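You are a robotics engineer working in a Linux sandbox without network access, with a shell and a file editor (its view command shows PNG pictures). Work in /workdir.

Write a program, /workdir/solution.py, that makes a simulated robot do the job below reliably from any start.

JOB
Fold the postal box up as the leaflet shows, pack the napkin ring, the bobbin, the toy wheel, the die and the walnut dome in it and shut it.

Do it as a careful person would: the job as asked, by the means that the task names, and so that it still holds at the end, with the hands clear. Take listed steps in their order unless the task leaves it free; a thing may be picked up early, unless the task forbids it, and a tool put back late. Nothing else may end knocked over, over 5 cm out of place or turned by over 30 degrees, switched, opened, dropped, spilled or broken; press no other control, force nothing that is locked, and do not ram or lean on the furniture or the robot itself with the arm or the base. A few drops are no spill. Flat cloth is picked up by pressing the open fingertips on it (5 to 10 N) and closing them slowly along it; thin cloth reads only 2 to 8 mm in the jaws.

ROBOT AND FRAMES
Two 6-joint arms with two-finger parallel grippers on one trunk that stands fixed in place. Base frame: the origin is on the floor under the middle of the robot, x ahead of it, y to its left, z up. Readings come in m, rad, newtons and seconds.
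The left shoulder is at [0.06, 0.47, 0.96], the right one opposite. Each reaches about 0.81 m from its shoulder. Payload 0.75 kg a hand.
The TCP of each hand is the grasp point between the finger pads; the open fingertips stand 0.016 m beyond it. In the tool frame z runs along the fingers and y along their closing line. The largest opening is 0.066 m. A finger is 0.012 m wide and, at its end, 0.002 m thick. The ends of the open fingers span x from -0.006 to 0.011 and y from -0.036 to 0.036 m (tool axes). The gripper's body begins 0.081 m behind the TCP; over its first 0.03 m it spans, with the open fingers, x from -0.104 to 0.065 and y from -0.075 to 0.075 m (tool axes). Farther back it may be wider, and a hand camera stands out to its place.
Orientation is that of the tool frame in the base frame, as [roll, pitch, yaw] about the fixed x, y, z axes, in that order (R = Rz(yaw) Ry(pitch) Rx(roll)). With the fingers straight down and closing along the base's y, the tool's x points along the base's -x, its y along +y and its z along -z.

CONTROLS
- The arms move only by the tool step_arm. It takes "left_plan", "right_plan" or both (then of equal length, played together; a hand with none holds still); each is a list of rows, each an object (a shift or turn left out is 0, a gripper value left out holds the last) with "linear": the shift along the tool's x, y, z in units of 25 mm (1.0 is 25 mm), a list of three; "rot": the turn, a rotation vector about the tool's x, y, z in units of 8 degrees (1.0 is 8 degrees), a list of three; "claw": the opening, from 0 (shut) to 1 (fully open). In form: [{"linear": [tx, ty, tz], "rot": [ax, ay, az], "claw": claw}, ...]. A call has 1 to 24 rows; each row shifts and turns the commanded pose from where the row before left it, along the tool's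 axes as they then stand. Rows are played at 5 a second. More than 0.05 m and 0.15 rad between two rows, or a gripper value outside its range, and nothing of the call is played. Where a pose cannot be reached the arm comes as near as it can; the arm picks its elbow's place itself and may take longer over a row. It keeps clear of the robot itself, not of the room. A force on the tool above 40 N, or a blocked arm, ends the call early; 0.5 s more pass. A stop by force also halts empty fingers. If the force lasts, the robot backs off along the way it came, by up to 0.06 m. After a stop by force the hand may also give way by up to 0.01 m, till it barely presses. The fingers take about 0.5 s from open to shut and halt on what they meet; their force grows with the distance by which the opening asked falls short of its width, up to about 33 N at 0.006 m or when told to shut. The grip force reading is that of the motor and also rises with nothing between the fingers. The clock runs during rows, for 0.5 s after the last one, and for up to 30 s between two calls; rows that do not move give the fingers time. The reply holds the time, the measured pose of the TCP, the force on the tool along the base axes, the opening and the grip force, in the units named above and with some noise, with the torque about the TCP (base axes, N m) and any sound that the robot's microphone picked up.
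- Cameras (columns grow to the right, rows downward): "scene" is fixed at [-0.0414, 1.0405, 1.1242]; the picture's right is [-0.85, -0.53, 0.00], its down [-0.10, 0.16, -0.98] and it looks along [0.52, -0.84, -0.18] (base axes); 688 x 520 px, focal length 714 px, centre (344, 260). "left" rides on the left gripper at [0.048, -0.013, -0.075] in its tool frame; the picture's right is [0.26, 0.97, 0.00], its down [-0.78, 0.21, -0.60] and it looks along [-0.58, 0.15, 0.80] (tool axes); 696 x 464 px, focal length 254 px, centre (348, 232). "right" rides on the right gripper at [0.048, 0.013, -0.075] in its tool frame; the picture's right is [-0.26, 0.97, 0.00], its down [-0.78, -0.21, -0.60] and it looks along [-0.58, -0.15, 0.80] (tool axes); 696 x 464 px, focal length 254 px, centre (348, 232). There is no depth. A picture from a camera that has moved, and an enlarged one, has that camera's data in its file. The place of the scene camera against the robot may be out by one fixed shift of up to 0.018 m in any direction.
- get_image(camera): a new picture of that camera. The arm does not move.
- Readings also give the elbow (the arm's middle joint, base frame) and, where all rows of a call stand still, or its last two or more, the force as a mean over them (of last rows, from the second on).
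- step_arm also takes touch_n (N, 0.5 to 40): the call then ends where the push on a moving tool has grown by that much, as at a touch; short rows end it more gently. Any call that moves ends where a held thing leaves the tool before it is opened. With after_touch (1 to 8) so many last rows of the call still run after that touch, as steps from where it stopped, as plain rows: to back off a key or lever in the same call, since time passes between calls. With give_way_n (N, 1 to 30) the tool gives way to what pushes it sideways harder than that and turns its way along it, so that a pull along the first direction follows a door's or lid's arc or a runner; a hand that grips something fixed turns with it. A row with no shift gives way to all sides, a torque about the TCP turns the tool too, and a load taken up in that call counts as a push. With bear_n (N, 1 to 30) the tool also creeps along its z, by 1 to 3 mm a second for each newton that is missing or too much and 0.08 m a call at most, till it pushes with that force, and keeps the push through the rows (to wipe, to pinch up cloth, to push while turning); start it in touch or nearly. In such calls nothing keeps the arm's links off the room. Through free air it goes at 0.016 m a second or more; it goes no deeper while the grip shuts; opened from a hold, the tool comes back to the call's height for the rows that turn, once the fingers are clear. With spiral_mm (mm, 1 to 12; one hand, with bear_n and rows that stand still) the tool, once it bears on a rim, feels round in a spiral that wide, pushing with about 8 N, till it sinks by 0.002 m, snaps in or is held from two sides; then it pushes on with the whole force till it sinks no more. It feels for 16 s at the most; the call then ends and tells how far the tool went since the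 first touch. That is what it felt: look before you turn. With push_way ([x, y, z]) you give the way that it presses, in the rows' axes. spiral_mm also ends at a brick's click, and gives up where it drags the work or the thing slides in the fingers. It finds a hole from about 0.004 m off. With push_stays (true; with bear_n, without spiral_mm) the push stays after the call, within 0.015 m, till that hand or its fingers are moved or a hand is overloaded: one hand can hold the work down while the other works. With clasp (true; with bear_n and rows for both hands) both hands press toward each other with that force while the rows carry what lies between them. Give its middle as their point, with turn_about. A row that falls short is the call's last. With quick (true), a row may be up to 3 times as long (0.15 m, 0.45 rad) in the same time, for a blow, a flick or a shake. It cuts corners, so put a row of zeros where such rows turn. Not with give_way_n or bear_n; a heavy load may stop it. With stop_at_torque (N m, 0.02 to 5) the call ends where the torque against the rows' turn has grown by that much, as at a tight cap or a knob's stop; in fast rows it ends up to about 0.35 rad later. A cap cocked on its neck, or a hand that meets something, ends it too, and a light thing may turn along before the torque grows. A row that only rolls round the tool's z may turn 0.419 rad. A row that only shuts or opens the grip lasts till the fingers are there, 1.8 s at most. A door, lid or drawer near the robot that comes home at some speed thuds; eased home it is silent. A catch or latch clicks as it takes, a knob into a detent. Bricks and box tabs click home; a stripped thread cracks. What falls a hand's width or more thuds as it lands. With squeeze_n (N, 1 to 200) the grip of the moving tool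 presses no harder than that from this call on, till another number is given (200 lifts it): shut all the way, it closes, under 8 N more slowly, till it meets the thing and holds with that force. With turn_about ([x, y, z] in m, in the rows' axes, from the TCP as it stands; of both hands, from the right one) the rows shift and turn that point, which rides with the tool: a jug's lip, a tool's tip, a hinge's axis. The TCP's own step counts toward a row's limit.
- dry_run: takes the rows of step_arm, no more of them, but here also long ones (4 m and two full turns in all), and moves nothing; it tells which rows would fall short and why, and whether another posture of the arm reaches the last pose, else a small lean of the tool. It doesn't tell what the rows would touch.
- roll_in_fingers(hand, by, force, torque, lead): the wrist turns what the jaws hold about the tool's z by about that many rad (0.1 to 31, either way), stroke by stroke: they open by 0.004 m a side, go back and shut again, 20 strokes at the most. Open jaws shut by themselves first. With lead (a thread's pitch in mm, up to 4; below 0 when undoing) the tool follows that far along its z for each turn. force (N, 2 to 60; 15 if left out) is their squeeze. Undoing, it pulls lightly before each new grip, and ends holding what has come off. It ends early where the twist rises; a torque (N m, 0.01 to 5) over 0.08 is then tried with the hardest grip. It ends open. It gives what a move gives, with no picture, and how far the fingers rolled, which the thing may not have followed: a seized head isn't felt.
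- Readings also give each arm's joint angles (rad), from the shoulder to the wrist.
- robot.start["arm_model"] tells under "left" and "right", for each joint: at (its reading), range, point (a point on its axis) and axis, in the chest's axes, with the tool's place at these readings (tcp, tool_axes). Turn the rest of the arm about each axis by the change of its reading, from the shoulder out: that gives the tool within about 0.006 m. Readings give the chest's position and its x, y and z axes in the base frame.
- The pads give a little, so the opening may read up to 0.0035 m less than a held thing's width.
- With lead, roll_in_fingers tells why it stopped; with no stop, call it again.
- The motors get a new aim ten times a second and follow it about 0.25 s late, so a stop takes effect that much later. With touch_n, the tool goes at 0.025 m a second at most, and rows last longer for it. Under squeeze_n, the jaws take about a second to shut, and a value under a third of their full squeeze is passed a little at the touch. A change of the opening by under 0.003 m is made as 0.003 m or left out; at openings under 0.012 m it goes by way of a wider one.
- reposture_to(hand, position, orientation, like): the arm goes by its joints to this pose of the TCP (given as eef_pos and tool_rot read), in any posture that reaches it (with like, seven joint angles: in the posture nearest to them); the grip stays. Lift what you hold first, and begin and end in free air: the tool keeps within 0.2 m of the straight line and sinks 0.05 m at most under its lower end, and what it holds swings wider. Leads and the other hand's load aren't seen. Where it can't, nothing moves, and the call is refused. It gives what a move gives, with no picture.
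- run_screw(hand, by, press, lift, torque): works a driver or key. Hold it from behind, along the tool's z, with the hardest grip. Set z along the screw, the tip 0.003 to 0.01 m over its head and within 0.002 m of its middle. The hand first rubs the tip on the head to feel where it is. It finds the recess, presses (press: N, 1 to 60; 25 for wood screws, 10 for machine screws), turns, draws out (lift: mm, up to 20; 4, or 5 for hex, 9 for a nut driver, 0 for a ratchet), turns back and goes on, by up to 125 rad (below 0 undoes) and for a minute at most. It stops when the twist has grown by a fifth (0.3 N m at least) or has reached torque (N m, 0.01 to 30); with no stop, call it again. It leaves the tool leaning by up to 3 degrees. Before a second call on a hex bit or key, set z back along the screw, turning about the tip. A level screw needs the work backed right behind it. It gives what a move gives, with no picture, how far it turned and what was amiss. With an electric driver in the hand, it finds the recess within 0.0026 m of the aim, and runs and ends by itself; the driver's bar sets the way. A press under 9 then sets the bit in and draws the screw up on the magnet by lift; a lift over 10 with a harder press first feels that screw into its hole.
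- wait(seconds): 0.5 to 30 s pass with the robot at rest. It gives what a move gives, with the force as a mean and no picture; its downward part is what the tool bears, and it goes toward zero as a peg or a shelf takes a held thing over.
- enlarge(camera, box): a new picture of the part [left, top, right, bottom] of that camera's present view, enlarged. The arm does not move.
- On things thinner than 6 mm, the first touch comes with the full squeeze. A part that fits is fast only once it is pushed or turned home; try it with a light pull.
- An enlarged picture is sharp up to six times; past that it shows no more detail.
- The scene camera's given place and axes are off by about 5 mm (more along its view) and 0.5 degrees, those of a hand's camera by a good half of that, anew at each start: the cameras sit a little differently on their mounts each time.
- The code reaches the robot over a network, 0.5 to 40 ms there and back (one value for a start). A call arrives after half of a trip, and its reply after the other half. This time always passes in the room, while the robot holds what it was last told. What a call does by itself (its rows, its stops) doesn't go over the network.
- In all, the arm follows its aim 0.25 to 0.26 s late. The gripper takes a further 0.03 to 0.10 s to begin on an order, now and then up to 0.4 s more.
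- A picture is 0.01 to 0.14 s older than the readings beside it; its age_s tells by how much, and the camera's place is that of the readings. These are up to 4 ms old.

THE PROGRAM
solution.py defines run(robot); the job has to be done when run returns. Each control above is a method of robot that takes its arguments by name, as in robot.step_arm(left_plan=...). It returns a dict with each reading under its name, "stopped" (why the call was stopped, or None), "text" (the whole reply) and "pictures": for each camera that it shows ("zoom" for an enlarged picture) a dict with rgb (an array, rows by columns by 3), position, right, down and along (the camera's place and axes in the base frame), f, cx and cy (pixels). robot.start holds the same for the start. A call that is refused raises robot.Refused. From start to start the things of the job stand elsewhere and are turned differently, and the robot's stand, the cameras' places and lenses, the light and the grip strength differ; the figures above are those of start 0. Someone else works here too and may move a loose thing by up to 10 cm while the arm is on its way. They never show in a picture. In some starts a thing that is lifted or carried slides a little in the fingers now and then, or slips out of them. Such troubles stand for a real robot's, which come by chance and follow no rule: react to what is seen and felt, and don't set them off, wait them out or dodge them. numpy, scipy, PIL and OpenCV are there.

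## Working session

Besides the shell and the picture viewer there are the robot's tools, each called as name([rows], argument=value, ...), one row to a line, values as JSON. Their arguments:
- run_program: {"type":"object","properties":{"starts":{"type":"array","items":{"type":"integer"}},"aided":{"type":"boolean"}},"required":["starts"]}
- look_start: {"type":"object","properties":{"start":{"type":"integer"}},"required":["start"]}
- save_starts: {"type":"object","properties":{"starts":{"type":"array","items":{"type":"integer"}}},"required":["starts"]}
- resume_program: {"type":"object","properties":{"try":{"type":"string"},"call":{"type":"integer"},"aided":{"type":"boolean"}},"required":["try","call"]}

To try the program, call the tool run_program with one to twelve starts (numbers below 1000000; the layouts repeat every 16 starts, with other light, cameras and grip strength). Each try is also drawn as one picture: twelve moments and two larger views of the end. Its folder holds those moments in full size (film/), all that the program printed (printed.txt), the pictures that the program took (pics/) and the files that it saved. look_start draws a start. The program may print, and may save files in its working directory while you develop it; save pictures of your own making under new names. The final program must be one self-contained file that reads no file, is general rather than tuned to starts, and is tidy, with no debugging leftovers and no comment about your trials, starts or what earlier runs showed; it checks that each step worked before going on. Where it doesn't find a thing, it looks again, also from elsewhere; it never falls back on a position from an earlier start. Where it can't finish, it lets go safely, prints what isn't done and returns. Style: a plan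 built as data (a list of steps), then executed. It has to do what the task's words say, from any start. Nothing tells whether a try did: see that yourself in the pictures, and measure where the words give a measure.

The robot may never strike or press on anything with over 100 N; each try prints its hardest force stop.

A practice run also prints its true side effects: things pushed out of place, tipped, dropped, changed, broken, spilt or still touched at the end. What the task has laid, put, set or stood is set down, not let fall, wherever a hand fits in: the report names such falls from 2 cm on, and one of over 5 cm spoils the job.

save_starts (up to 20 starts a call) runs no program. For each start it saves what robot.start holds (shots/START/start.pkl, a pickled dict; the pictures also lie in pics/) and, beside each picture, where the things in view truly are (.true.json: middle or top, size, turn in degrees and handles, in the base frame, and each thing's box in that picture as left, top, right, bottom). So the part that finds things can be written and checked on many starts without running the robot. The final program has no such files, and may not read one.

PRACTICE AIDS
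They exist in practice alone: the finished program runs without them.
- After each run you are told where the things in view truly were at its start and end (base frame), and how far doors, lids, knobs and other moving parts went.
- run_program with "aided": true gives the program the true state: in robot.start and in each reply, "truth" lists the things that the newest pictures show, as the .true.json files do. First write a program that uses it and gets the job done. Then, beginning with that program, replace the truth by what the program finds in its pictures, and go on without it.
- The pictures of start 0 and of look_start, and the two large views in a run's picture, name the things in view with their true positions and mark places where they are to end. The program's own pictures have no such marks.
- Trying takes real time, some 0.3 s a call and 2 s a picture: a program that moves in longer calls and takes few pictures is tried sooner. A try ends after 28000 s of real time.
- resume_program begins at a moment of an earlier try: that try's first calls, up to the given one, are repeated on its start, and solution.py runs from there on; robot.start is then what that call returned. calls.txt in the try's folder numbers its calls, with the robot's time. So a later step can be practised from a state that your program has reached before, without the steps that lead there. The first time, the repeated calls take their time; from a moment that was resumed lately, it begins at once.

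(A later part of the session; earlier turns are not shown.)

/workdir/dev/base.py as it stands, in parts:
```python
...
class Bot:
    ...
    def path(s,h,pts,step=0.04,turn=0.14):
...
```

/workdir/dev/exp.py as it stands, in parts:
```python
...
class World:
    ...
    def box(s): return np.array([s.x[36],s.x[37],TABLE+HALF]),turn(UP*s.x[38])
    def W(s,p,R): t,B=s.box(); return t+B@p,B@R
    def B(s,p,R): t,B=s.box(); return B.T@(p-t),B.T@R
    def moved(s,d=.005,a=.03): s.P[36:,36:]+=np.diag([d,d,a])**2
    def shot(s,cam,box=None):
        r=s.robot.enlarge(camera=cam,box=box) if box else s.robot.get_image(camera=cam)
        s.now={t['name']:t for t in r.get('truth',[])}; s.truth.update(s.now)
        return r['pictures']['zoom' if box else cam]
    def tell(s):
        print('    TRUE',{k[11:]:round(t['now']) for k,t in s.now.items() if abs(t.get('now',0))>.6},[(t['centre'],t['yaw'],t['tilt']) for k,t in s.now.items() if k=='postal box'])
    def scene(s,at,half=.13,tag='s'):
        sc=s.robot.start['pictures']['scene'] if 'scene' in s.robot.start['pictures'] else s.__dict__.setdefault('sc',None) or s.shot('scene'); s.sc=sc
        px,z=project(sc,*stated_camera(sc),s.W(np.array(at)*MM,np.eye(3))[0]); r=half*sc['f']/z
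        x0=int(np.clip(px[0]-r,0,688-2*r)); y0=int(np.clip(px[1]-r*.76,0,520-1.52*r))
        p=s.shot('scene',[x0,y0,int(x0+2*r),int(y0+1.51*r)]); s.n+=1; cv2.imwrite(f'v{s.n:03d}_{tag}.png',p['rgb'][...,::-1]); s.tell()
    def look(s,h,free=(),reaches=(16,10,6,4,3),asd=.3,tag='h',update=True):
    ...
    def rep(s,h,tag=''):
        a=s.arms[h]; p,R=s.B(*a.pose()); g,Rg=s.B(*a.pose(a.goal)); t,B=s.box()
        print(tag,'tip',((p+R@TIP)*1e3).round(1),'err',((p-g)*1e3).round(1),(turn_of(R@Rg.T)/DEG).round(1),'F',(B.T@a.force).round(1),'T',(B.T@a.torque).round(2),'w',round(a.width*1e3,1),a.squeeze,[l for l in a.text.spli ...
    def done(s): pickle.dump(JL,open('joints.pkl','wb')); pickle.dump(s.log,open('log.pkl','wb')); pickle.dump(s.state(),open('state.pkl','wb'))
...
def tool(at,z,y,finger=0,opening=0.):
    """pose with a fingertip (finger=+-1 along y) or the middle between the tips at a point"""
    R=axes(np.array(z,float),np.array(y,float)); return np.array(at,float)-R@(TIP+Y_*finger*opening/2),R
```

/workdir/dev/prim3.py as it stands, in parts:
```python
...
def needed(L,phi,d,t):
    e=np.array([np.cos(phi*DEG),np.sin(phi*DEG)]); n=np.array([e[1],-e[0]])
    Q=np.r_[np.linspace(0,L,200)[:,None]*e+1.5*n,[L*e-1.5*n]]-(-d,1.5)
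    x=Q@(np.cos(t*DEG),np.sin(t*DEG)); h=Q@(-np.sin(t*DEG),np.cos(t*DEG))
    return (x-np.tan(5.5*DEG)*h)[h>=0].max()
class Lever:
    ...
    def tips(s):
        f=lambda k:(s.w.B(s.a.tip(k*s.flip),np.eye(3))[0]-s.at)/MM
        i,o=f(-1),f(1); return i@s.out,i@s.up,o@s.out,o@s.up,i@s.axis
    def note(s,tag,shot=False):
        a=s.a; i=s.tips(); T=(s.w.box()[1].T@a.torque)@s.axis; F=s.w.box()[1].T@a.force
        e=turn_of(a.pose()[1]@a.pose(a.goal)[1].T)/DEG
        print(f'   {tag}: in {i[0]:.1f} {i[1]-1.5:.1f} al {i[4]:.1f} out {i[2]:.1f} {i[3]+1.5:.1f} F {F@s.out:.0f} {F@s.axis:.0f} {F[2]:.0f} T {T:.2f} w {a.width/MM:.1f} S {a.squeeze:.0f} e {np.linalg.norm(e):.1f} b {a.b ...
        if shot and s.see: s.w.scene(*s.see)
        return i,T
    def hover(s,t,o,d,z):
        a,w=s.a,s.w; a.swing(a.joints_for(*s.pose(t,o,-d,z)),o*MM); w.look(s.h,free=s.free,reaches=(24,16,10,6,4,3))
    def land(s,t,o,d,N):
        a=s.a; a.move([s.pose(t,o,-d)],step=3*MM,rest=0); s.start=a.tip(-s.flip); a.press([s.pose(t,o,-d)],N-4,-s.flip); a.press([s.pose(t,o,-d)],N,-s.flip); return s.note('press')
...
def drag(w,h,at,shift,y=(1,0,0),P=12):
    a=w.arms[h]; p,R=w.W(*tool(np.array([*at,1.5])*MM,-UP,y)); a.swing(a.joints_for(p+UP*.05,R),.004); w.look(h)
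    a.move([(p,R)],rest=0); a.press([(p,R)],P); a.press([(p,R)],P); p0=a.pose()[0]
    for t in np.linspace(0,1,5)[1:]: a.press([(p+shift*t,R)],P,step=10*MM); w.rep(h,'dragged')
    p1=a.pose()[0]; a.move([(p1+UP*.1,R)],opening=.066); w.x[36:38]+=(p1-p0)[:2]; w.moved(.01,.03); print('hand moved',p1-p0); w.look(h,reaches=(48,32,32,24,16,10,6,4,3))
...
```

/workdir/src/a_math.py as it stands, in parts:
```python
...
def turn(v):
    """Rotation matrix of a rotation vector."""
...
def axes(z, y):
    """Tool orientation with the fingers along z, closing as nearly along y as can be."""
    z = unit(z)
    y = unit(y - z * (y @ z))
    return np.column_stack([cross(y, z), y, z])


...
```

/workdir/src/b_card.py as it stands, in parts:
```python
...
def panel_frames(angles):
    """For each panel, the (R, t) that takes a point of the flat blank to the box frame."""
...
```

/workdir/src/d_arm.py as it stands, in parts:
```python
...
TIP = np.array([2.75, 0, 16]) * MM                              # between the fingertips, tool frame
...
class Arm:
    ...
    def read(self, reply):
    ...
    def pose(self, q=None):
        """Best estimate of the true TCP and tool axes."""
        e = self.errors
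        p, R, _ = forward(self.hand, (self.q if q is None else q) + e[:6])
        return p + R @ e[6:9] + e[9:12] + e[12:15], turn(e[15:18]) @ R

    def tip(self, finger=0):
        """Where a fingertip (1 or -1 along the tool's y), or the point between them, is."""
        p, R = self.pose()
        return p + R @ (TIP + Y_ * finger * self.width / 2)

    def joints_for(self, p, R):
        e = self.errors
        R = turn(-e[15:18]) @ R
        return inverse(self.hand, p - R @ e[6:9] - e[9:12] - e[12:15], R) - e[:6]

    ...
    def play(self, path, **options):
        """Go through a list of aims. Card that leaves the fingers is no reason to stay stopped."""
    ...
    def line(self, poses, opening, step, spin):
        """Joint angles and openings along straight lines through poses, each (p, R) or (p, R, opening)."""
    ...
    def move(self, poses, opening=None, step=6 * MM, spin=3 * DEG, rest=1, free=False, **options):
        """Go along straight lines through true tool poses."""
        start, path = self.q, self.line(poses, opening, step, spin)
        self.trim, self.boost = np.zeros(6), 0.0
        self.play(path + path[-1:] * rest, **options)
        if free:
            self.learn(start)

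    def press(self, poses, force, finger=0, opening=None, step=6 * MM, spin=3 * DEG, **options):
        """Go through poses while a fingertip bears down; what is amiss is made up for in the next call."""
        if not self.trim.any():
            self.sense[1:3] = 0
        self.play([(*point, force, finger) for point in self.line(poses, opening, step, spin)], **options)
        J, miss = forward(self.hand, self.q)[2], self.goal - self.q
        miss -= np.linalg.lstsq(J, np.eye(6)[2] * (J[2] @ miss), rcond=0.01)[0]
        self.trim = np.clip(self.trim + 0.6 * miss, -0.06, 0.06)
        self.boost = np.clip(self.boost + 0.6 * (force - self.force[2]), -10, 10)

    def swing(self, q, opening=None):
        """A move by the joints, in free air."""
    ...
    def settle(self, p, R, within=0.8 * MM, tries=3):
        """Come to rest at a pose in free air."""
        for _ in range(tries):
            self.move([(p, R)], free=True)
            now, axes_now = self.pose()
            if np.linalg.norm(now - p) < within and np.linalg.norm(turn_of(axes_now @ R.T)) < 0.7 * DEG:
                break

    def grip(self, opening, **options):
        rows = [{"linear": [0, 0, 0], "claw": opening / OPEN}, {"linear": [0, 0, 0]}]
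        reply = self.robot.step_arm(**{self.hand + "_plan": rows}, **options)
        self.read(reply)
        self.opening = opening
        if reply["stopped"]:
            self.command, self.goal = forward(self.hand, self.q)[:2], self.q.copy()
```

```bash
cd /workdir; cat dev/exp.py dev/prim3.py; cat dev/show.sh
```

```text
# development harness: tracking filter + logging
import sys,pickle,glob
for f in sorted(glob.glob('/workdir/src/[a-d]_*.py')): exec(compile(open(f).read(),f,'exec'))
np.set_printoptions(linewidth=200,suppress=True)
LOCAL=np.r_[[.7*MM]*3,[.2*DEG]*3]
JL=[]
_play=Arm.play
def play(self,rows,**o):
    q0=self.q.copy()
    try: _play(self,rows,**o)
    finally: JL.append(dict(h=self.hand,q0=q0,q=self.q.copy(),goal=self.goal.copy(),cmd=inverse(self.hand,*self.command),sense=self.sense.copy(),T=self.torque.copy(),aim=rows[-1][1:],n=len(rows),F=self.force.copy()))
Arm.play=play
class World:
    def __init__(s,robot):
        sys.stdout=open('out.txt','w',buffering=1)
        s.robot=robot; s.x=np.zeros(39); one=np.r_[np.array([.3,.6,.8,1,1.8,3.5])*DEG,[1*MM]*3,[2.5*MM]*3,LOCAL]
        s.P=np.diag(np.r_[one,one,.003,.003,.02]**2); s.arms={h:Arm(robot,h,s.x[18*k:18*k+18]) for k,h in enumerate(('left','right'))}
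        s.ang={}; s.n=0; s.truth={t['name']:t for t in robot.start.get('truth',[])}; s.log=[]
        for h,a in s.arms.items():
            if h in robot.start['pictures']:
                m,g=fit_mount(robot.start['pictures'][h],h,a.width); a.mount=m; print(h,'mount',(m[0]*1e3).round(1),g)
        if s.truth: s.cheat()
    def cheat(s):
        t=s.truth['postal box']; s.x[36:]=t['centre'][0],t['centre'][1],(t['yaw']-90)*DEG
        for n in NAMES[1:]:
            if 'postal box '+n in s.truth: s.ang[n]=s.truth['postal box '+n]['now']*DEG
    def box(s): return np.array([s.x[36],s.x[37],TABLE+HALF]),turn(UP*s.x[38])
    def W(s,p,R): t,B=s.box(); return t+B@p,B@R
    def B(s,p,R): t,B=s.box(); return B.T@(p-t),B.T@R
    def moved(s,d=.005,a=.03): s.P[36:,36:]+=np.diag([d,d,a])**2
    def shot(s,cam,box=None):
        r=s.robot.enlarge(camera=cam,box=box) if box else s.robot.get_image(camera=cam)
        s.now={t['name']:t for t in r.get('truth',[])}; s.truth.update(s.now)
        return r['pictures']['zoom' if box else cam]
    def tell(s):
        print('    TRUE',{k[11:]:round(t['now']) for k,t in s.now.items() if abs(t.get('now',0))>.6},[(t['centre'],t['yaw'],t['tilt']) for k,t in s.now.items() if k=='postal box'])
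    def scene(s,at,half=.13,tag='s'):
        sc=s.robot.start['pictures']['scene'] if 'scene' in s.robot.start['pictures'] else s.__dict__.setdefault('sc',None) or s.shot('scene'); s.sc=sc
        px,z=project(sc,*stated_camera(sc),s.W(np.array(at)*MM,np.eye(3))[0]); r=half*sc['f']/z
        x0=int(np.clip(px[0]-r,0,688-2*r)); y0=int(np.clip(px[1]-r*.76,0,520-1.52*r))
        p=s.shot('scene',[x0,y0,int(x0+2*r),int(y0+1.51*r)]); s.n+=1; cv2.imwrite(f'v{s.n:03d}_{tag}.png',p['rgb'][...,::-1]); s.tell()
    def look(s,h,free=(),reaches=(16,10,6,4,3),asd=.3,tag='h',update=True):
        a=s.arms[h]; k=18*(h=='right'); pic=s.shot(h); v=View(pic)
        keep=np.exp(-a.travel/.7); a.travel=0; i=slice(k+12,k+18); s.x[i]*=keep; s.P[i]*=keep; s.P[:,i]*=keep; s.P[i,i]+=np.diag(LOCAL**2)*(1-keep**2)
        p,R=a.pose(); c=p+R@a.mount[0]; t,B=s.box(); H=np.zeros((6,39)); L=np.eye(6); L[:3,3:]=-skew(c-p)
        H[:,k:k+6]=L@forward(h,a.q)[2]; H[:3,k+6:k+9]=R; H[:3,k+9:k+12]=np.eye(3); H[:,i]=L; H[0,36]=H[1,37]=H[5,38]=-1; H[:3,38]=-cross(UP,c-t)
        H=np.vstack([B.T@H[:3],B.T@H[3:]]); S=H@s.P@H.T+np.diag([.2*MM]*3+[.05*DEG]*3)**2
        prior=np.eye(6+len(free))*asd**2; prior[:6,:6]=S; c0,R0=s.B(c,R@a.mount[1])
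        f=v.fit(c0,R0,s.ang,free,prior,reaches); s.n+=1
        s.log.append(dict(pic=pic,c=c0,R=R0,ang=dict(s.ang),free=free,prior=prior,truth=s.now,n=s.n))
        im=pic['rgb'].copy()
        if f:
            if update:
                G=s.P@H.T@np.linalg.inv(S); s.x+=G@f['x'][:6]; s.P-=G@(S-f['cov'][:6,:6])@G.T; s.ang=f['angles']
            print(f'  look {s.n}',len(f['good']),f['good'].mean().round(2),'dx',(f['x'][:3]*1e3).round(1),(f['x'][3:6]/DEG).round(1),'box',s.x[36:38].round(4),round(s.x[38]/DEG+90,1),{n:round(f['angles'][n]/DEG) for n in free})
            for q,g in zip(v.edges(f['c'],f['R'],f['angles'])[1],range(9999)): cv2.circle(im,tuple(np.round(q).astype(int)),1,(255,0,0),-1)
        cv2.imwrite(f'v{s.n:03d}_{tag}.png',im[...,::-1]); s.tell(); return f
    def rep(s,h,tag=''):
        a=s.arms[h]; p,R=s.B(*a.pose()); g,Rg=s.B(*a.pose(a.goal)); t,B=s.box()
        print(tag,'tip',((p+R@TIP)*1e3).round(1),'err',((p-g)*1e3).round(1),(turn_of(R@Rg.T)/DEG).round(1),'F',(B.T@a.force).round(1),'T',(B.T@a.torque).round(2),'w',round(a.width*1e3,1),a.squeeze,[l for l in a.text.split('\n') if 'sound' in l or 'hear' in l or 'click' in l])
    def done(s): pickle.dump(JL,open('joints.pkl','wb')); pickle.dump(s.log,open('log.pkl','wb')); pickle.dump(s.state(),open('state.pkl','wb'))
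    def state(s): return dict(x=s.x.copy(),P=s.P.copy(),ang=dict(s.ang),arms={h:{k:v for k,v in a.__dict__.items() if k not in('robot','errors')} for h,a in s.arms.items()})
    def restore(s,path):
        d=pickle.load(open(path,'rb')); s.x[:]=d['x']; s.P=d['P']; s.ang=d['ang']
        for h,a in s.arms.items(): a.__dict__.update(d['arms'][h])
def tool(at,z,y,finger=0,opening=0.):
    """pose with a fingertip (finger=+-1 along y) or the middle between the tips at a point"""
    R=axes(np.array(z,float),np.array(y,float)); return np.array(at,float)-R@(TIP+Y_*finger*opening/2),R
from exp import *
LEN={'side':43,'wing':35,'flap':34,'inner wall':40,'front wall':43}
def length(n): return [v for k,v in LEN.items() if k in n][0]
def needed(L,phi,d,t):
    e=np.array([np.cos(phi*DEG),np.sin(phi*DEG)]); n=np.array([e[1],-e[0]])
    Q=np.r_[np.linspace(0,L,200)[:,None]*e+1.5*n,[L*e-1.5*n]]-(-d,1.5)
    x=Q@(np.cos(t*DEG),np.sin(t*DEG)); h=Q@(-np.sin(t*DEG),np.cos(t*DEG))
    return (x-np.tan(5.5*DEG)*h)[h>=0].max()
class Lever:
    def __init__(s,w,name,along=0,flip=1,lean=0,h='right',see=None,free=None):
        s.w,s.h,s.a,s.name,s.flip,s.lean=w,h,w.arms[h],name,flip,lean; s.free=free or [name]
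        at,s.out,s.up,s.axis=crease(name,w.ang); s.at=at+s.axis*along*MM; s.L=length(name); s.see=see; s.log=[]
    def pose(s,t,o,v,z=None):
        T=turn(s.axis*t*DEG); R=axes(T@-s.up,s.flip*(T@s.out))@turn(Y_*s.lean*DEG)
        z=1.5+max(0,2*np.sin(t*DEG))+4.8*abs(np.sin(s.lean*DEG)) if z is None else z
        return s.w.W(s.at+(s.out*v+s.up*z)*MM-R@(TIP-Y_*s.flip*o*MM/2),R)
    def tips(s):
        f=lambda k:(s.w.B(s.a.tip(k*s.flip),np.eye(3))[0]-s.at)/MM
        i,o=f(-1),f(1); return i@s.out,i@s.up,o@s.out,o@s.up,i@s.axis
    def note(s,tag,shot=False):
        a=s.a; i=s.tips(); T=(s.w.box()[1].T@a.torque)@s.axis; F=s.w.box()[1].T@a.force
        e=turn_of(a.pose()[1]@a.pose(a.goal)[1].T)/DEG
        print(f'   {tag}: in {i[0]:.1f} {i[1]-1.5:.1f} al {i[4]:.1f} out {i[2]:.1f} {i[3]+1.5:.1f} F {F@s.out:.0f} {F@s.axis:.0f} {F[2]:.0f} T {T:.2f} w {a.width/MM:.1f} S {a.squeeze:.0f} e {np.linalg.norm(e):.1f} b {a.boost:.0f}',[l for l in a.text.split('\n') if 'ound' in l] or '')
        if shot and s.see: s.w.scene(*s.see)
        return i,T
    def hover(s,t,o,d,z):
        a,w=s.a,s.w; a.swing(a.joints_for(*s.pose(t,o,-d,z)),o*MM); w.look(s.h,free=s.free,reaches=(24,16,10,6,4,3))
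    def land(s,t,o,d,N):
        a=s.a; a.move([s.pose(t,o,-d)],step=3*MM,rest=0); s.start=a.tip(-s.flip); a.press([s.pose(t,o,-d)],N-4,-s.flip); a.press([s.pose(t,o,-d)],N,-s.flip); return s.note('press')
    def leave(s,t,v,o=66,z=60):
        a,w=s.a,s.w; shift=a.tip(-s.flip)-s.start
        a.press([(*s.pose(t,o,v),o*MM)],8,-s.flip,squeeze_n=200); a.move([s.pose(t*.7,o,v,8),s.pose(0,o,v,z)],step=12*MM,spin=5*DEG); w.moved(.005,.02)
        w.look(s.h,free=s.free,reaches=(32,24,16,10,6,4,3)); print('  REST',{n:round(w.ang[n]/DEG) for n in s.free}); return w.ang[s.name]/DEG
    def pinch(s,first,end,N,S,d=20,z=60):
        a,w,L=s.a,s.w,s.L; o=min(66,L+d+5); d=o-L-5; t=-np.arcsin(2.3/o)/DEG
        print('PINCH',s.name,first,end,N,S,d); s.hover(t,o,d,z)
        a.move([s.pose(t,o,-d,14)],free=True); a.settle(*s.pose(t,o,-d,11),tries=2); w.look(s.h,free=s.free)
        i,T=s.land(t,o,d,N)
        for k in range(4*first):
            gap=i[3]-i[1]+3
            if T>-.4: t+=.6
            elif gap>1.3: t-=(gap-.8)/o/DEG
            elif abs(a.force[2]-N)<3: break
            a.press([s.pose(t,o,-d)],N,-s.flip); i,T=s.note('adj')
        a.grip(0,squeeze_n=S); v=s.note('sq')[0][0]
        for ts in np.array_split(np.linspace(0,end,int(end/2.6)+1),int(end/7)+1):
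            o=a.width/MM
            if o<L*.7: break
            a.press([s.pose(t,o,v) for t in ts],N,-s.flip); s.note(f'{ts[-1]:.0f}')
        w.shot(s.h); w.tell(); peak=w.now.get('postal box '+s.name,{}).get('now',0)
        w.ang[s.name]=max(w.ang.get(s.name,0),.6*(end*1.5-14)*DEG)
        return s.leave(ts[-1],v,z=z)
    def roll(s,end,N=20,S=14,T=26,hold=0):
        a,w,L=s.a,s.w,s.L; s.hover(0,66,min(L+5,61-L*np.cos(w.ang[s.name])),65); f0=w.ang[s.name]/DEG; d=min(L+5,61-L*np.cos(f0*DEG))
        print('ROLL',s.name,round(f0),end,round(d)); a.move([s.pose(0,66,-d,12)],free=True); d=-s.land(0,66,d,N)[0][0]
        f1=max(f0+20,T+np.arcsin(min(1,(L*np.sin(f0*DEG)+d*np.sin(T*DEG))/L))/DEG) if f0<50 else f0+30
        way=[(t,f) for t,f in zip(np.linspace(0,T,7),np.linspace(f0,f1,7))]+[(T-(f>140)*(f-140)*.2,f) for f in np.linspace(f1,end,9)[1:]]
        def at(t,f,pre=1): o=needed(L,f,d,t)-pre; return (*s.pose(t,o,-d),o*MM)
        for k in range(0,15,3):
            a.press([at(*x) for x in way[k:k+3]],N,-s.flip,squeeze_n=S); s.note(f'{way[k+2][0]:.0f} {way[k+2][1]:.0f} o {a.opening*1e3:.1f}',k>=9)
        if hold: w.robot.wait(seconds=hold)
        r=.585*(end-14); w.ang[s.name]=r*DEG
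        a.press([at(T,f,0) for f in np.linspace(end,r+10,5)[1:]],N*.7,-s.flip)
        return s.leave(T*.6,-d)
    def ladder(s,end):
        for k in range(7):
            f=s.w.ang.get(s.name,0)/DEG
            try:
                if f<3: s.pinch(1,16,27,16,16)
                elif f<22: s.pinch(0,40,20,11)
                elif f<.585*(end-14)-4: s.roll(min(end,140) if f<50 else end)
                else: return
            except Failed as e:
                print('FAILED',e); a=s.a; a.grip(.066,squeeze_n=200); p,R=a.pose(); a.move([(p+UP*.04,R)]); s.w.moved()
def drag(w,h,at,shift,y=(1,0,0),P=12):
    a=w.arms[h]; p,R=w.W(*tool(np.array([*at,1.5])*MM,-UP,y)); a.swing(a.joints_for(p+UP*.05,R),.004); w.look(h)
    a.move([(p,R)],rest=0); a.press([(p,R)],P); a.press([(p,R)],P); p0=a.pose()[0]
    for t in np.linspace(0,1,5)[1:]: a.press([(p+shift*t,R)],P,step=10*MM); w.rep(h,'dragged')
    p1=a.pose()[0]; a.move([(p1+UP*.1,R)],opening=.066); w.x[36:38]+=(p1-p0)[:2]; w.moved(.01,.03); print('hand moved',p1-p0); w.look(h,reaches=(48,32,32,24,16,10,6,4,3))
def resume(robot,run):
    robot.start['pictures']={}
    w=World(robot); w.restore(glob.glob(f'/workdir/runs/{run}_*/state.pkl')[0]); return w
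tail -n +${2:-15} /workdir/runs/$1*/out.txt | grep -v "  look" | sed 's/\[(\[0.*//; s/ \[\]$//' | tr -s ' ' | paste -sd'~' | sed 's/~ TRUE//g; s/~/\n/g' | cut -c1-${3:-200}
```

```bash
cd /workdir; cat dev/prim.py | sed -n 60,132p; cat dev/prim2.py; ls shots/14 shots/14/pics pics | head -40; ls runs/023_start14 | head -60
```

```text
        a.move([pose(t,o0,-d,1.5)],push=-UP*P,rest=0); v,gap,T=note('adj')
    a.grip(0,squeeze_n=S); v,_,_=note('sq')
    if fine: w.scene(*fine)
    for ts in steps or [(0,3,6)]+[(t-6,t-3,t) for t in np.linspace(6,end,5)[1:]]:
        o=a.width/MM; P+=np.clip(N-a.force[2],-6,6)*.5
        a.move([pose(t,o,v,1.5+max(0,2*np.sin(t*DEG))) for t in ts],push=-UP*P,rest=0); note(f'{ts[-1]:.0f}')
        if fine: w.scene(*fine); log.append(str(w.now.get('postal box '+name,{}).get('now')))
        if a.width<(L-4)*MM: break
    w.shot(h); print('TRIAL',name,d,N,S,'->',w.now.get('postal box '+name,{}).get('now'),' '.join(log))
    if see: w.scene(*see)
    o=a.width/MM; a.move([pose(ts[-1],o,v,5)],rest=0); a.grip(min(66,o+14)*MM,squeeze_n=200); p,R=a.pose(); a.move([(p+UP*.04,R)]); w.moved(.004,.01)
    w.shot(h); w.ang[name]=w.truth['postal box '+name]['now']*DEG; print('  rest',w.ang[name]/DEG); return w.ang[name]>2*DEG
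def true_angle(w,name,see):
    w.scene(*see); t=w.now.get('postal box '+name); 
    if t: w.ang[name]=t['now']*DEG
    return w.ang[name]/DEG
def poser(w,name,along,lean,flip):
    def pose(tilt,o,v,z,f=-1):
        at,R,out,up=at_crease(name,w.ang,along,tilt,lean,flip)
        return w.W(at+(out*v+up*z)*MM-R@(TIP+Y_*f*flip*o*MM/2),R)
    return pose
def clamp(w,h,name,L,along,see,d=14,end=45,flip=1,lean=0,P=18,S=12):
    a=w.arms[h]; o0=min(66,L+d+6); d=o0-L-6; pose=poser(w,name,along,lean,flip); t=-np.arcsin(2.3/o0)/DEG
    a.swing(a.joints_for(*pose(t,o0,-d,70)),o0*MM); w.look(h,free=[name])
    a.move([pose(t,o0,-d,14)],free=True); w.look(h,free=[name])
    a.move([pose(t,o0,-d,1.5)],step=3*MM,rest=0); a.move([pose(t,o0,-d,1.5)],push=-UP*P,rest=0)
    a.grip(0,squeeze_n=S); w.rep(h,'sq'); at,_,out,up=at_crease(name,w.ang,along,0); w.scene(*see)
    for t in np.arange(5,40,5):
        p,R=w.B(*a.pose()); o=a.width/MM; v=(p+R@(TIP-Y_*flip*a.width/2)-at)@out/MM
        if o<8: break
        a.move([pose(t,o,v,1.5+2*np.sin(t*DEG))],push=-UP*P,rest=2); w.rep(h,f'clamp {t} {v:.1f}'); w.scene(*see)
    p,R=w.B(*a.pose()); o=a.width/MM; v=(p+R@(TIP-Y_*flip*a.width/2)-at)@out/MM
    a.move([pose(tt,o,v,2+3*np.sin(tt*DEG)) for tt in np.linspace(t,end,5)]); w.rep(h,'over'); w.scene(*see)
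    a.grip(.03,squeeze_n=200); a.move([pose(end,30,v-8,12),pose(10,40,v-12,30),pose(5,40,v-8,65)]); w.moved(.004,.01)
    print('  REST',true_angle(w,name,see))
def rollover(w,h,name,L,along,see,flip=1,lean=0,P=12,hold=0):
    a=w.arms[h]; pose=poser(w,name,along,lean,flip); d=L+4
    a.swing(a.joints_for(*pose(0,66,-d,70)),.066); w.look(h,free=[name],asd=.5,reaches=(32,24,16,10,6,4,3))
    a.move([pose(3,66,-d,1.5)],rest=0); a.move([pose(5,66,-d,1.5)],push=-UP*P,rest=0); w.scene(*see)
    for t,o in ((14,58),(24,52),(30,45),(30,38),(28,30),(22,23),(14,20)):
        a.move([(*pose(t,o,-d,1.5+2*np.sin(t*DEG)),o*MM)],push=-UP*P,rest=1); w.rep(h,f'roll {t} {o}'); w.scene(*see)
    if hold: w.robot.wait(seconds=hold)
    a.move([(*pose(25,40,-d,8),.04),(*pose(15,60,-d,25),.06),(*pose(5,60,-d,70),.06)]); w.moved(.004,.01)
    print('  REST',true_angle(w,name,see))
def drag(w,h,at,shift,y=(1,0,0),P=10):
    a=w.arms[h]; p,R=w.W(*tool(np.array([*at,1.5])*MM,-UP,y)); a.swing(a.joints_for(p+UP*.05,R),.004); w.look(h)
    a.move([(p,R)],rest=0); a.move([(p,R)],push=-UP*P); p0=a.pose()[0]; a.move([(p+shift,R)],push=-UP*P,step=10*MM); w.rep(h,'dragged'); p1=a.pose()[0]
    a.move([(p1+UP*.1,R)],opening=.066); w.x[36:38]+=(p1-p0)[:2]; w.moved(.01,.03); print('hand moved',p1-p0); w.look(h,reaches=(48,32,32,24,16,10,6,4,3))
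def pinch3(w,h,name,L,along,d=20,end=45,flip=1,lean=0,P=16,S=10):
    a=w.arms[h]; o0=min(66,L+d+5); d=o0-L-5; pose=poser(w,name,along,lean,flip); t=-np.arcsin(2.3/o0)/DEG
    a.swing(a.joints_for(*pose(t,o0,-d,50)),o0*MM); w.look(h,free=[name])
    a.move([pose(t,o0,-d,1.5)],step=4*MM,rest=0); a.move([pose(t,o0,-d,1.5)],push=-UP*P,rest=0)
    a.grip(0,squeeze_n=S); at,_,out,up=at_crease(name,w.ang,along,0)
    p,R=w.B(*a.pose()); o=a.width/MM; v=(p+R@(TIP-Y_*flip*a.width/2)-at)@out/MM
    for t in np.linspace(0,end,4)[1:]:
        o=a.width/MM; a.move([pose(tt,o,v,1.5+2*np.sin(tt*DEG)) for tt in (t-10,t-5,t)],push=-UP*P,rest=0); w.rep(h,f'pinch3 {t}')
    w.shot(h); w.tell()
    o=a.width/MM; a.move([pose(end,o,v,4)],rest=0); a.grip(.066,squeeze_n=200); p,R=a.pose(); a.move([(p+UP*.04,R)]); w.moved(.004,.01); w.ang[name]=25*DEG
def face(w,h,name,L,along,see,t0=-35,t1=45,flip=1,lean=0,depth=18,hold=0):
    a=w.arms[h]; pose=poser(w,name,along,lean,flip); s=L-depth
    def on(t,s,o=0): return pose(t,o,-s*np.sin(t*DEG),s*np.cos(t*DEG),0)
    a.swing(a.joints_for(*pose(t0,24,L+15,45,0)),.024); w.look(h,free=[name],asd=.3,reaches=(32,24,16,10,6,4,3))
    f=w.ang[name]; E=np.array([L*np.cos(f),L*np.sin(f)]); z=np.array([np.sin(t0*DEG),-np.cos(t0*DEG)]); c=np.array([np.cos(t0*DEG),np.sin(t0*DEG)])
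    lo=E+z*depth+c*4; lo=lo-z*max(0,(1.5-lo[1])/-z[1]); print('lower tip',lo,'flap',f/DEG)
    a.move([pose(t0,24,*(lo+(20,8)),1),pose(t0,24,*lo,1)],step=4*MM); w.rep(h,'straddle'); w.scene(*see)
    a.grip(0,squeeze_n=20); w.rep(h,'grip'); w.scene(*see)
    at,_,out,up=at_crease(name,w.ang,along,0); p,R=w.B(*a.pose()); m=p+R@TIP-at; s=m@up/MM/np.cos(t0*DEG); dv=m@out/MM+s*np.sin(t0*DEG); print('s',s,'dv',dv)
    t,B=w.box(); w.x[36:38]+=(B@out*dv*MM)[:2]
    for ts in np.array_split(np.linspace(t0,t1,16),4):
        a.move([on(t,s) for t in ts],rest=0); w.rep(h,f'face {ts[-1]:.0f}'); w.scene(*see)
    if hold: w.robot.wait(seconds=hold)
    a.move([on(t,s) for t in np.linspace(t1,t1-50,8)]); w.scene(*see)
    a.grip(.03,squeeze_n=200); a.move([on(t1-50,65)]); w.moved(.004,.01); print('  REST',true_angle(w,name,see))
from prim import *
def needed(L,phi,d,t):
    """opening at which the outer finger touches the flap's outer face"""
    e=np.array([np.cos(phi*DEG),np.sin(phi*DEG)]); n=np.array([e[1],-e[0]])
    Q=np.r_[np.linspace(0,L,200)[:,None]*e+1.5*n,[L*e-1.5*n]]-(-d,1.5)
    x=Q@(np.cos(t*DEG),np.sin(t*DEG)); h=Q@(-np.sin(t*DEG),np.cos(t*DEG))
    return (x-2*0*h-np.tan(5.5*DEG)*h)[h>=0].max()
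def roll(w,h,name,L,along,see,end=160,flip=1,lean=0,P=20,S=14,T=26,hold=0,d=None):
    a=w.arms[h]; pose=poser(w,name,along,lean,flip)
    f0=w.ang[name]/DEG; d=d or min(L+5,66-5-L*np.cos(f0*DEG))
    a.swing(a.joints_for(*pose(0,66,-d,65)),.066); w.look(h,free=[name]); f0=w.ang[name]/DEG
    a.move([pose(0,66,-d,1.5)],step=6*MM,rest=0); a.move([pose(0,66,-d,1.5)],push=-UP*P,rest=0); w.rep(h,f'pressed d {d:.0f}')
    f1=max(f0+20,T+np.arcsin(min(1,(L*np.sin(f0*DEG)+d*np.sin(T*DEG))/L))/DEG) if f0<50 else f0+30
    way=[(t,f) for t,f in zip(np.linspace(0,T,7),np.linspace(f0,f1,7))]+[(T-(f>140)*(f-140)*.2,f) for f in np.linspace(f1,end,9)[1:]]
    def at(t,f,pre=1): o=needed(L,f,d,t)-pre; return (*pose(t,o,-d,1.5+2*np.sin(t*DEG)),o*MM)
    for k in range(0,15,3):
        a.move([at(*x) for x in way[k:k+3]],push=-UP*P,rest=0,squeeze_n=S); w.rep(h,f'roll {way[k+2][0]:.0f} {way[k+2][1]:.0f} o {a.opening*1e3:.1f}'); w.scene(*see)
    if hold: w.robot.wait(seconds=hold)
    r=.585*(end-14)
    a.move([at(T,f,0) for f in np.linspace(end,r+10,5)[1:]]+[at(10,r,-8)],push=-UP*P*.6,rest=0,squeeze_n=200)
    o=a.opening/MM; a.move([pose(10,o,-d,4),pose(0,o,-d+3,65)]); w.moved(.004,.01); print('  REST',true_angle(w,name,see),'slips',a.slips)
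def first(w,h,n,L,al,fl):
    a=w.arms[h]
    for d,P,S in ((16,28,16),(16,29,17),(16,30,17),(3,28,14)):
        try:
            if pinch2(w,h,n,L,al,flip=fl,d=d,P=P,S=S,steps=[(0,2,4),(7,10),(13,16)]): break
        except Failed as e:
            print('TRIAL',n,e); a.grip(.066,squeeze_n=200); p,R=a.pose(); a.move([(p+UP*.04,R)]); w.moved()
def resume(robot,run):
    robot.start['pictures']={}
    w=World(robot); w.restore(glob.glob(f'/workdir/runs/{run}_*/state.pkl')[0]); return w
pics:
a.png
b.png
sc0.png
sc1.png
sc2.png
sc3.png

shots/14:
pics
start.pkl

shots/14/pics:
000_left.json
000_left.png
000_left.true.json
000_right.json
000_right.png
000_right.true.json
000_scene.json
000_scene.png
000_scene.true.json
calls.txt
film
film.png
joints.pkl
log.pkl
out.txt
pics
printed.txt
solution.py
state.pkl
v001_h.png
v002_h.png
v003_h.png
v004_h.png
v005_h.png
v006_h.png
v007_h.png
v008_h.png
v009_h.png
v010_h.png
v011_h.png
v012_h.png
v013_h.png
v014_s.png
v015_s.png
v016_h.png
v017_h.png
v018_s.png
v019_s.png
v020_h.png
v021_h.png
v022_h.png
v023_h.png
v024_h.png
v025_h.png
v026_h.png
v027_s.png
v028_s.png
v029_h.png
v030_h.png
v031_s.png
v032_s.png
```

View /workdir/start0/pics/000_scene.png

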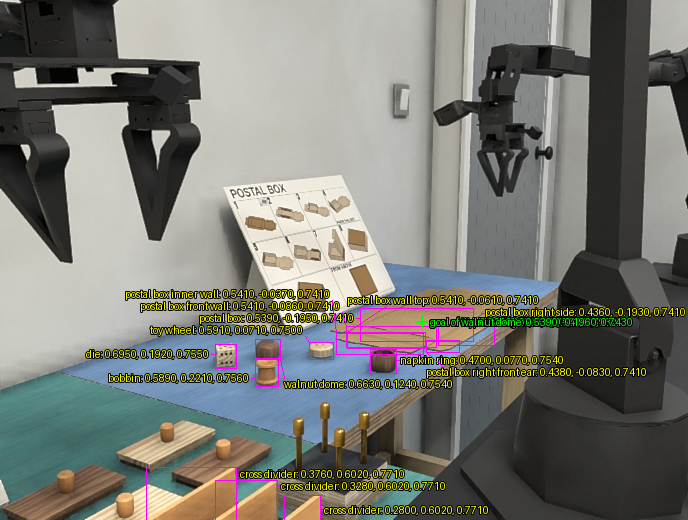

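```bash
cd /workdir; bash dev/show.sh 023 15 150 | head -120
```

```text
dragged tip [-138.7 28.9 1.1] err [ 2.3 0.3 -0.4] [-0.3 -0.4 0.2] F [ 5.6 -4.3 11.4] T [ 0.1 -0.12 0.01] w 4.1 0.0
dragged tip [-166.8 35.6 1.1] err [ 1.4 0.5 -0.4] [0.2 0.1 0.2] F [ 5.9 -5.3 11.7] T [ 0.07 -0.16 0.03] w 4.1 0.1
hand moved [-0.01574381 -0.10847704 0.00010251] {} 
PINCH left side 1 16 27 16 16 {}  {} 
 press: in -17.4 -0.3 al -2.9 out 48.6 0.3 F -1 4 28 T -1.18 w 66.0 S 0 e 2.2 b -2 
 sq: in -14.4 -0.4 al -3.9 out 45.1 0.6 F -3 4 29 T -1.21 w 59.6 S 14 e 2.2 b -2 
 5: in -16.5 -0.1 al -4.5 out 42.5 7.2 F 14 1 20 T -0.69 w 59.1 S 15 e 2.5 b 2 
 11: in -17.6 0.3 al -4.8 out 40.0 12.9 F 17 1 24 T -0.80 w 58.4 S 15 e 2.0 b 4 
 16: in -18.0 0.7 al -5.0 out 37.7 18.6 F 17 0 26 T -0.66 w 57.7 S 15 e 2.0 b 4  {'left side': 25}  {'left side': 6} 
 REST {'left side': 6}
PINCH left side 0 40 20 11 18 {'left side': 6}  {'left side': 6} 
 press: in -16.7 -0.5 al -0.3 out 49.3 0.6 F -13 7 20 T -0.68 w 66.0 S 0 e 1.2 b -4 
 sq: in -12.6 -0.6 al -2.8 out 47.2 0.7 F -9 5 20 T -0.73 w 59.8 S 9 e 1.7 b -4 
 5: in -13.4 -0.1 al -3.4 out 45.5 7.6 F 12 3 16 T -0.46 w 59.1 S 9 e 2.0 b -2 
 13: in -15.9 -0.0 al -3.9 out 40.7 15.6 F 12 1 17 T -0.60 w 58.0 S 9 e 1.4 b -0 
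 21: in -15.6 0.7 al -4.1 out 36.2 23.3 F 10 1 16 T -0.25 w 55.4 S 8 e 1.1 b 2 
 29: in -14.3 0.9 al -4.6 out 30.6 28.7 F 11 -0 17 T -0.18 w 51.3 S 7 e 1.1 b 4 
 35: in -11.8 1.0 al -4.9 out 27.6 31.0 F 11 -1 23 T -0.20 w 47.8 S 8 e 1.4 b 2 
 40: in -11.8 0.9 al -5.8 out 22.8 32.6 F 12 0 20 T 0.04 w 44.9 S 8 e 2.8 b 2  {'left side': 55}  {'left side': 25, 'front wall': 1} 
 REST {'left side': 25} {'left side': 25, 'front wall': 1} 
ROLL left side 24 138 22
 press: in -22.0 -0.7 al -1.1 out 44.0 2.4 F -4 4 25 T -1.08 w 66.0 S 1 e 1.1 b -7 
 9 38 o 57.2: in -20.2 -0.2 al -2.2 out 38.0 11.9 F 10 1 14 T -0.46 w 58.9 S 4 e 1.5 b -3 
 22 59 o 52.6: in -26.0 0.5 al -3.6 out 24.3 22.6 F 11 -1 14 T -0.34 w 53.8 S 3 e 2.6 b 0 
 26 84 o 40.0: in -24.7 0.9 al -2.7 out 12.5 21.9 F 10 -0 17 T -0.11 w 41.4 S 5 e 1.5 b 2 
 26 111 o 20.6: in -27.6 0.6 al -2.0 out 4.1 19.2 F 15 -2 20 T -0.13 w 35.4 S 12 e 1.2 b 2  {'left side': 54, 'front wall': 1} 
 26 138 o 15.2: in -30.8 0.7 al -2.1 out 1.0 19.3 F 11 -1 22 T -0.09 w 35.4 S 12 e 1.5 b 1  {'left side': 54, 'front wall': 1}  {'left side': 28} 
 REST {'left side': 68} {'left side': 28} 
ROLL left side 73 138 48
 press: in -48.3 -0.4 al -0.4 out 17.7 2.2 F -12 8 21 T -0.75 w 66.0 S 0 e 1.0 b -3 
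 9 83 o 56.8: in -45.1 0.1 al -2.1 out 13.4 12.5 F 11 3 16 T -0.35 w 59.3 S 7 e 2.3 b -0 
 22 98 o 53.2: in -51.0 0.5 al -4.1 out -0.5 23.0 F 11 -0 17 T -0.43 w 54.1 S 0 e 1.9 b 2 
 26 111 o 45.1: in -50.2 0.7 al -3.6 out -8.8 23.8 F 10 -1 17 T -0.16 w 46.0 S 4 e 1.2 b 3 
 26 125 o 39.8: in -49.6 1.2 al -3.5 out -11.8 22.7 F 13 -2 20 T 0.10 w 42.1 S 7 e 0.8 b 3  {'left side': 74, 'right back ear': 1} 
 26 138 o 34.2: in -50.5 0.9 al -2.9 out -19.3 19.1 F 13 -1 18 T -0.20 w 34.7 S 3 e 0.7 b 5  {'left side': 66}  {'left side': 37} 
 REST {'left side': 73}
PINCH right side 1 16 27 16 16 {'right back ear': 1, 'left side': 37}  {'right back ear': 1, 'left side': 37} 
 press: in -15.2 0.0 al -1.0 out 50.8 1.2 F -4 -1 22 T -0.35 w 66.0 S 1 e 0.9 b 6 
 adj: in -15.1 -0.3 al -1.1 out 50.9 1.7 F -2 -0 26 T -0.86 w 66.0 S 0 e 0.9 b 7 
 adj: in -15.2 -0.6 al -1.6 out 50.8 0.5 F -6 0 34 T -0.30 w 66.0 S 1 e 1.1 b 2 
 adj: in -15.0 -0.4 al -1.4 out 51.0 1.1 F -1 -4 23 T -0.47 w 66.0 S 1 e 0.9 b 4 
 adj: in -15.2 -0.6 al -1.4 out 50.7 0.3 F -2 -3 36 T -0.23 w 66.0 S 0 e 1.0 b -1 
 sq: in -14.9 -0.5 al -1.2 out 50.8 -0.1 F -2 -2 34 T -0.10 w 65.8 S 15 e 0.6 b -1 
 5: in -13.6 -0.4 al -0.6 out 29.5 4.6 F 3 -3 24 T -0.63 w 43.2 S 0 e 3.4 b 1 
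 11: in -5.1 -0.2 al -0.6 out 3.1 4.0 F -3 -1 14 T 0.12 w 8.3 S 2 e 2.9 b 9  {'right side': -1, 'left side': 36, 'right back ear': 1} 
FAILED the right arm was stopped in row 2 (right hand): the force on the tool passed its limit at 50 N (the readings are from after the stop); the com
PINCH right side 0 40 20 11 18 {'right side': -1, 'left side': 35}  {'right side': -1, 'left side': 35} 
 press: in -16.4 -0.2 al 0.2 out 49.4 1.1 F -7 1 17 T 0.02 w 65.8 S 0 e 0.8 b 3 
 sq: in -15.1 -0.5 al -0.0 out 48.6 0.8 F -5 2 22 T -0.25 w 63.7 S 9 e 0.6 b 3 
 5: in -13.0 -0.0 al -0.5 out 38.8 6.8 F -0 1 18 T -0.65 w 52.0 S 1 e 1.6 b 4 
 13: in -9.2 -0.1 al -1.6 out 22.4 9.7 F 1 1 18 T -0.43 w 32.4 S 0 e 1.5 b 6 
 21: in -4.5 0.0 al -2.6 out 0.6 4.9 F 0 2 19 T -0.04 w 5.5 S 0 e 1.4 b 6  {'right side': -1, 'left side': 35} 
FAILED the right arm was stopped in row 2 (right hand): the force on the tool passed its limit at 46 N (the readings are from after the stop); the com
ROLL right side 44 138 30
 press: in -30.7 -0.3 al 0.1 out 35.3 2.8 F -4 1 17 T -0.62 w 66.0 S 0 e 0.5 b 2 
 9 68 o 49.3: in -27.9 -0.6 al -0.4 out 19.8 9.7 F 7 -2 24 T -0.59 w 48.3 S 0 e 0.5 b -0 
 22 104 o 31.3: in -27.8 -0.7 al -0.4 out -2.0 12.3 F 17 -3 28 T -0.17 w 27.6 S 0 e 1.6 b -5 
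FAILED the right arm was stopped in row 2 (right hand): the force on the tool passed its limit at 40 N (the readings are from after the stop); the com
ROLL right side 44 138 30
 press: in -29.5 -0.4 al -0.5 out 36.5 2.7 F -2 -2 21 T -0.78 w 66.0 S 1 e 0.6 b -1 
 9 66 o 49.8: in -27.1 -0.4 al -0.3 out 23.1 10.4 F 11 -4 25 T -0.56 w 50.8 S 0 e 0.3 b -4 
 22 99 o 34.3: in -31.2 -0.5 al 0.1 out 0.9 14.6 F 15 -3 26 T -0.21 w 34.3 S 0 e 1.9 b -7 
 26 117 o 26.2: in -33.3 -0.4 al 0.2 out -9.9 13.4 F 15 -3 23 T -0.14 w 25.8 S 0 e 1.8 b -9 
 26 127 o 23.5: in -33.4 -0.4 al 0.1 out -14.7 11.4 F 10 -1 21 T -0.13 w 20.7 S 0 e 1.2 b -9  {'left side': 35} 
 26 138 o 20.7: in -33.6 -0.3 al 0.2 out -14.8 11.5 F 8 -0 20 T -0.06 w 20.7 S 0 e 0.9 b -10  {'left side': 35}  {'left side': 35} 
 REST {'right side': 64} {'left side': 35} 
ROLL right side 65 138 43
 press: in -42.9 -0.4 al -0.5 out 23.1 2.8 F -1 -2 17 T -0.73 w 66.0 S 0 e 0.6 b 4 
 9 75 o 56.8: in -41.3 -0.4 al -0.5 out 14.6 11.0 F 6 -2 23 T -0.71 w 56.6 S 0 e 0.6 b 2 
 22 90 o 53.4: in -42.2 -0.4 al -0.4 out 8.2 22.0 F 17 -4 29 T -0.43 w 54.1 S 0 e 1.2 b -3 
 26 106 o 43.9: in -45.2 -0.4 al -0.3 out -7.8 19.9 F 15 -3 26 T -0.27 w 41.2 S 0 e 1.7 b -7 
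 26 122 o 36.3: in -46.3 -0.2 al -0.4 out -14.4 17.7 F 15 -2 23 T -0.17 w 35.2 S 0 e 1.3 b -9  {'left side': 35} 
 26 138 o 30.4: in -46.1 -0.4 al -0.2 out -19.1 15.2 F 12 -3 21 T -0.18 w 29.9 S 0 e 1.0 b -9  {'left side': 35} 
FAILED the right arm was stopped in row 2 (right hand): the force on the tool passed its limit at 40 N (the readings are from after the stop); the com
```

```bash
cd /workdir; python - <<'E'
import re
s=open('src/d_arm.py').read()
s=s.replace('''        self.play([(*point, force, finger) for point in self.line(poses, opening, step, spin)], **options)
''','''        qs, openings = zip(*self.line(poses, opening, step, spin))
        if openings[-1] != self.opening:                        # the fingers answer a row sooner than the arm
            qs, openings = qs + qs[-1:], (self.opening,) + openings
        self.play([(q, o, force, finger) for q, o in zip(qs, openings)], **options)
''')
open('src/d_arm.py','w').write(s)
E
cat > dev/prim4.py <<'E'
from prim3 import *
def truth(w,h,sync=True):
    w.shot(h); w.tell()
    if sync:
        for k,t in w.now.items():
            if k.startswith('postal box ') and 'now' in t: w.ang[k[11:]]=t['now']*DEG
            if k=='postal box' and t['tilt']<3:
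                d=np.r_[t['centre'][:2],(t['yaw']-90)*DEG]
                if np.abs(d-w.x[36:]).max()>.012 or np.abs(d-w.x[36:])[:2].max()>.004: w.x[36:]=d; w.P[36:,:]=0; w.P[:,36:]=0; w.moved(.002,.01)
def sounds(a): return [l for l in a.text.split('\n') if re.search('ound|hear|click|thud',l)] or ''
def stuck(L,d,f0,t0,t):
    """flap angle when its edge keeps its place on the pad"""
    h=L*np.sin((f0-t0)*DEG)-d*np.sin(t0*DEG)
    return t+np.arcsin(np.clip((h+d*np.sin(t*DEG))/L,-1,1))/DEG
class Lev(Lever):
    def stroke(s,t0,end,N,S,f0,hold=0):
        a,L=s.a,s.L; a.grip(0,squeeze_n=S); i=s.note('sq')[0]; v=i[0]; w0=a.width/MM
        d=w0-needed(L,f0,0,t0)
        gap=lambda t:needed(L,stuck(L,d,f0,t0,t),d,t)
        t=t0
        for ts in np.array_split(np.linspace(t0,end,int(end/2.6)+1)[1:],int(end/10)+1):
            off=a.width/MM-gap(t)
            if off<-8: print('   LOST'); break
            a.press([s.pose(t,gap(t)+off,v) for t in ts],N,-s.flip); t=ts[-1]; s.note(f'{t:.0f} exp {gap(t):.1f} {stuck(L,d,f0,t0,t):.0f}')
        if hold: s.w.robot.wait(seconds=hold)
        truth(s.w,s.h,False)
        o=a.width/MM; a.opening=a.width; v=s.tips()[0]
        a.press([(*s.pose(t,min(66,o+k),v),min(66,o+k)*MM) for k in (3.5,7)],14,-s.flip,squeeze_n=200); s.note('open')
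        return t,v,stuck(L,d,f0,t0,t)
    def lift(s,ends=((16,27,16),(40,20,11)),d=17,z=60,hold=0):
        a,w,L=s.a,s.w,s.L; o=min(66,L+d+6); d=o-L-6; t=-np.arcsin(2.3/o)/DEG
        print('LIFT',s.name); s.hover(t,o,d,z)
        a.move([s.pose(t,o,-d,14)],free=True); a.settle(*s.pose(t,o,-d,11),tries=2); w.look(s.h,free=s.free)
        N=ends[0][1]; i,T=s.land(t,o,d,N); f0=w.ang.get(s.name,0)/DEG
        for k in range(4*(f0<3)):
            gap=i[3]-i[1]+3
            if T>-.4: t+=.6
            elif gap>1.3: t-=(gap-.8)/o/DEG
            elif abs(a.force[2]-N)<4: break
            a.press([s.pose(t,o,-d)],N,-s.flip); i,T=s.note('adj')
        for k,(end,N,S) in enumerate(ends):
            te,v,peak=s.stroke(t,end,N,S,f0,hold*(k==len(ends)-1)); f0=max(f0,.585*(peak-14)); t=0
            if k<len(ends)-1:
                a.press([(*s.pose(te/2,o,v),o*MM)],16,-s.flip,spin=4*DEG); a.press([s.pose(-1,o,v)],ends[k+1][1],-s.flip,spin=4*DEG); s.note('back')
        oo=a.opening/MM; a.move([s.pose(te,oo,v,12),(*s.pose(0,o,v,z),o*MM)],step=10*MM,spin=5*DEG); truth(w,s.h)
def held(w,name,uv,down,flip,ang):
    Rp,tp=panel_frames({**w.ang,**{k:v*DEG for k,v in ang.items()}})[name]
    R=axes(Rp@np.r_[down,0][:3],flip*Rp[:,2]); return w.W(Rp@np.r_[uv,0][:3]*MM+tp-R@TIP,R)
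def face(w,h,name,along,flip=1,lean=0,t0=-35,t1=45,depth=18,hold=0,see=None,S=20):
    a=w.arms[h]; lv=Lever(w,name,along,flip,lean,h); L=lv.L; print('FACE',name)
    def at(t,o,v,z,f):
        T=turn(lv.axis*t*DEG); R=axes(T@-lv.up,flip*(T@lv.out))@turn(Y_*lean*DEG)
        return w.W(lv.at+(lv.out*v+lv.up*z)*MM-R@(TIP+Y_*f*flip*o*MM/2),R)
    on=lambda t,s:at(t,0,-s*np.sin(t*DEG),s*np.cos(t*DEG),0)
    a.swing(a.joints_for(*at(t0,24,L+15,45,0)),.024); truth(w,h); w.look(h,free=[name],reaches=(32,24,16,10,6,4,3))
    f=w.ang[name]; E=np.array([L*np.cos(f),L*np.sin(f)]); z=np.array([np.sin(t0*DEG),-np.cos(t0*DEG)]); c=np.array([np.cos(t0*DEG),np.sin(t0*DEG)])
    lo=E+z*depth+c*4; lo=lo-z*max(0,(1.5-lo[1])/-z[1])
    a.move([at(t0,24,*(lo+(12,12)),1),at(t0,24,*lo,1)],step=4*MM); w.rep(h,'straddle')
    a.grip(0,squeeze_n=S); w.rep(h,'grip')
    m=w.B(a.tip(),np.eye(3))[0]-lv.at; s=m@lv.up/MM/np.cos(t0*DEG); dv=m@lv.out/MM+s*np.sin(t0*DEG); print('   s',s.round(1),'dv',dv.round(1))
    w.x[36:38]+=(w.box()[1]@lv.out*dv*MM)[:2]
    for ts in np.array_split(np.linspace(t0,t1,16),2):
        a.move([on(t,s) for t in ts],rest=0); w.rep(h,f'face {ts[-1]:.0f}')
    if see: w.scene(*see)
    if hold: w.robot.wait(seconds=hold)
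    truth(w,h,False); r=.585*(t1+90-14)-90+8
    a.move([on(t,s) for t in np.linspace(t1,r,8)],spin=5*DEG)
    a.grip(.03,squeeze_n=200); a.move([on(r,90)],step=12*MM); w.moved(.004,.01); truth(w,h)
def shift(w,h,at,to,y=(0,-1,0)):
    d=np.r_[np.array(to)-w.x[36:38],0]; drag(w,h,at,d/.95,y=y); truth(w,h)
E
cat > solution.py <<'E'
import sys; sys.path.insert(0,'/workdir/dev')
from prim4 import *
def run(robot):
    w=World(robot); a=w.arms['right']; h='right'
    try:
        for at,z,y in (((-.05,0,.16),(0,0,-1),(1,0,0)),((-.12,.03,.12),(.3,-.3,-1),(1,-1,0)),((-.2,0.03,.1),(0,-.3,-1),(0,-1,0)),((-.2,0.05,.08),(0,.3,-1),(0,-1,0))):
            a.swing(a.joints_for(*w.W(*tool(at,z,y)))); w.look(h,reaches=(32,32,24,16,10,6,4,3))
        shift(w,h,(-60,10),(.54,-.33))
        Lev(w,'right side',0,1,0).lift(hold=0)
        face(w,h,'right side',0,1,15,hold=30)
        Lev(w,'left side',-10,-1,10).lift(((16,27,16),(40,20,11),(40,20,11)))
    finally: w.done()
E
```

```text
(no output)
```

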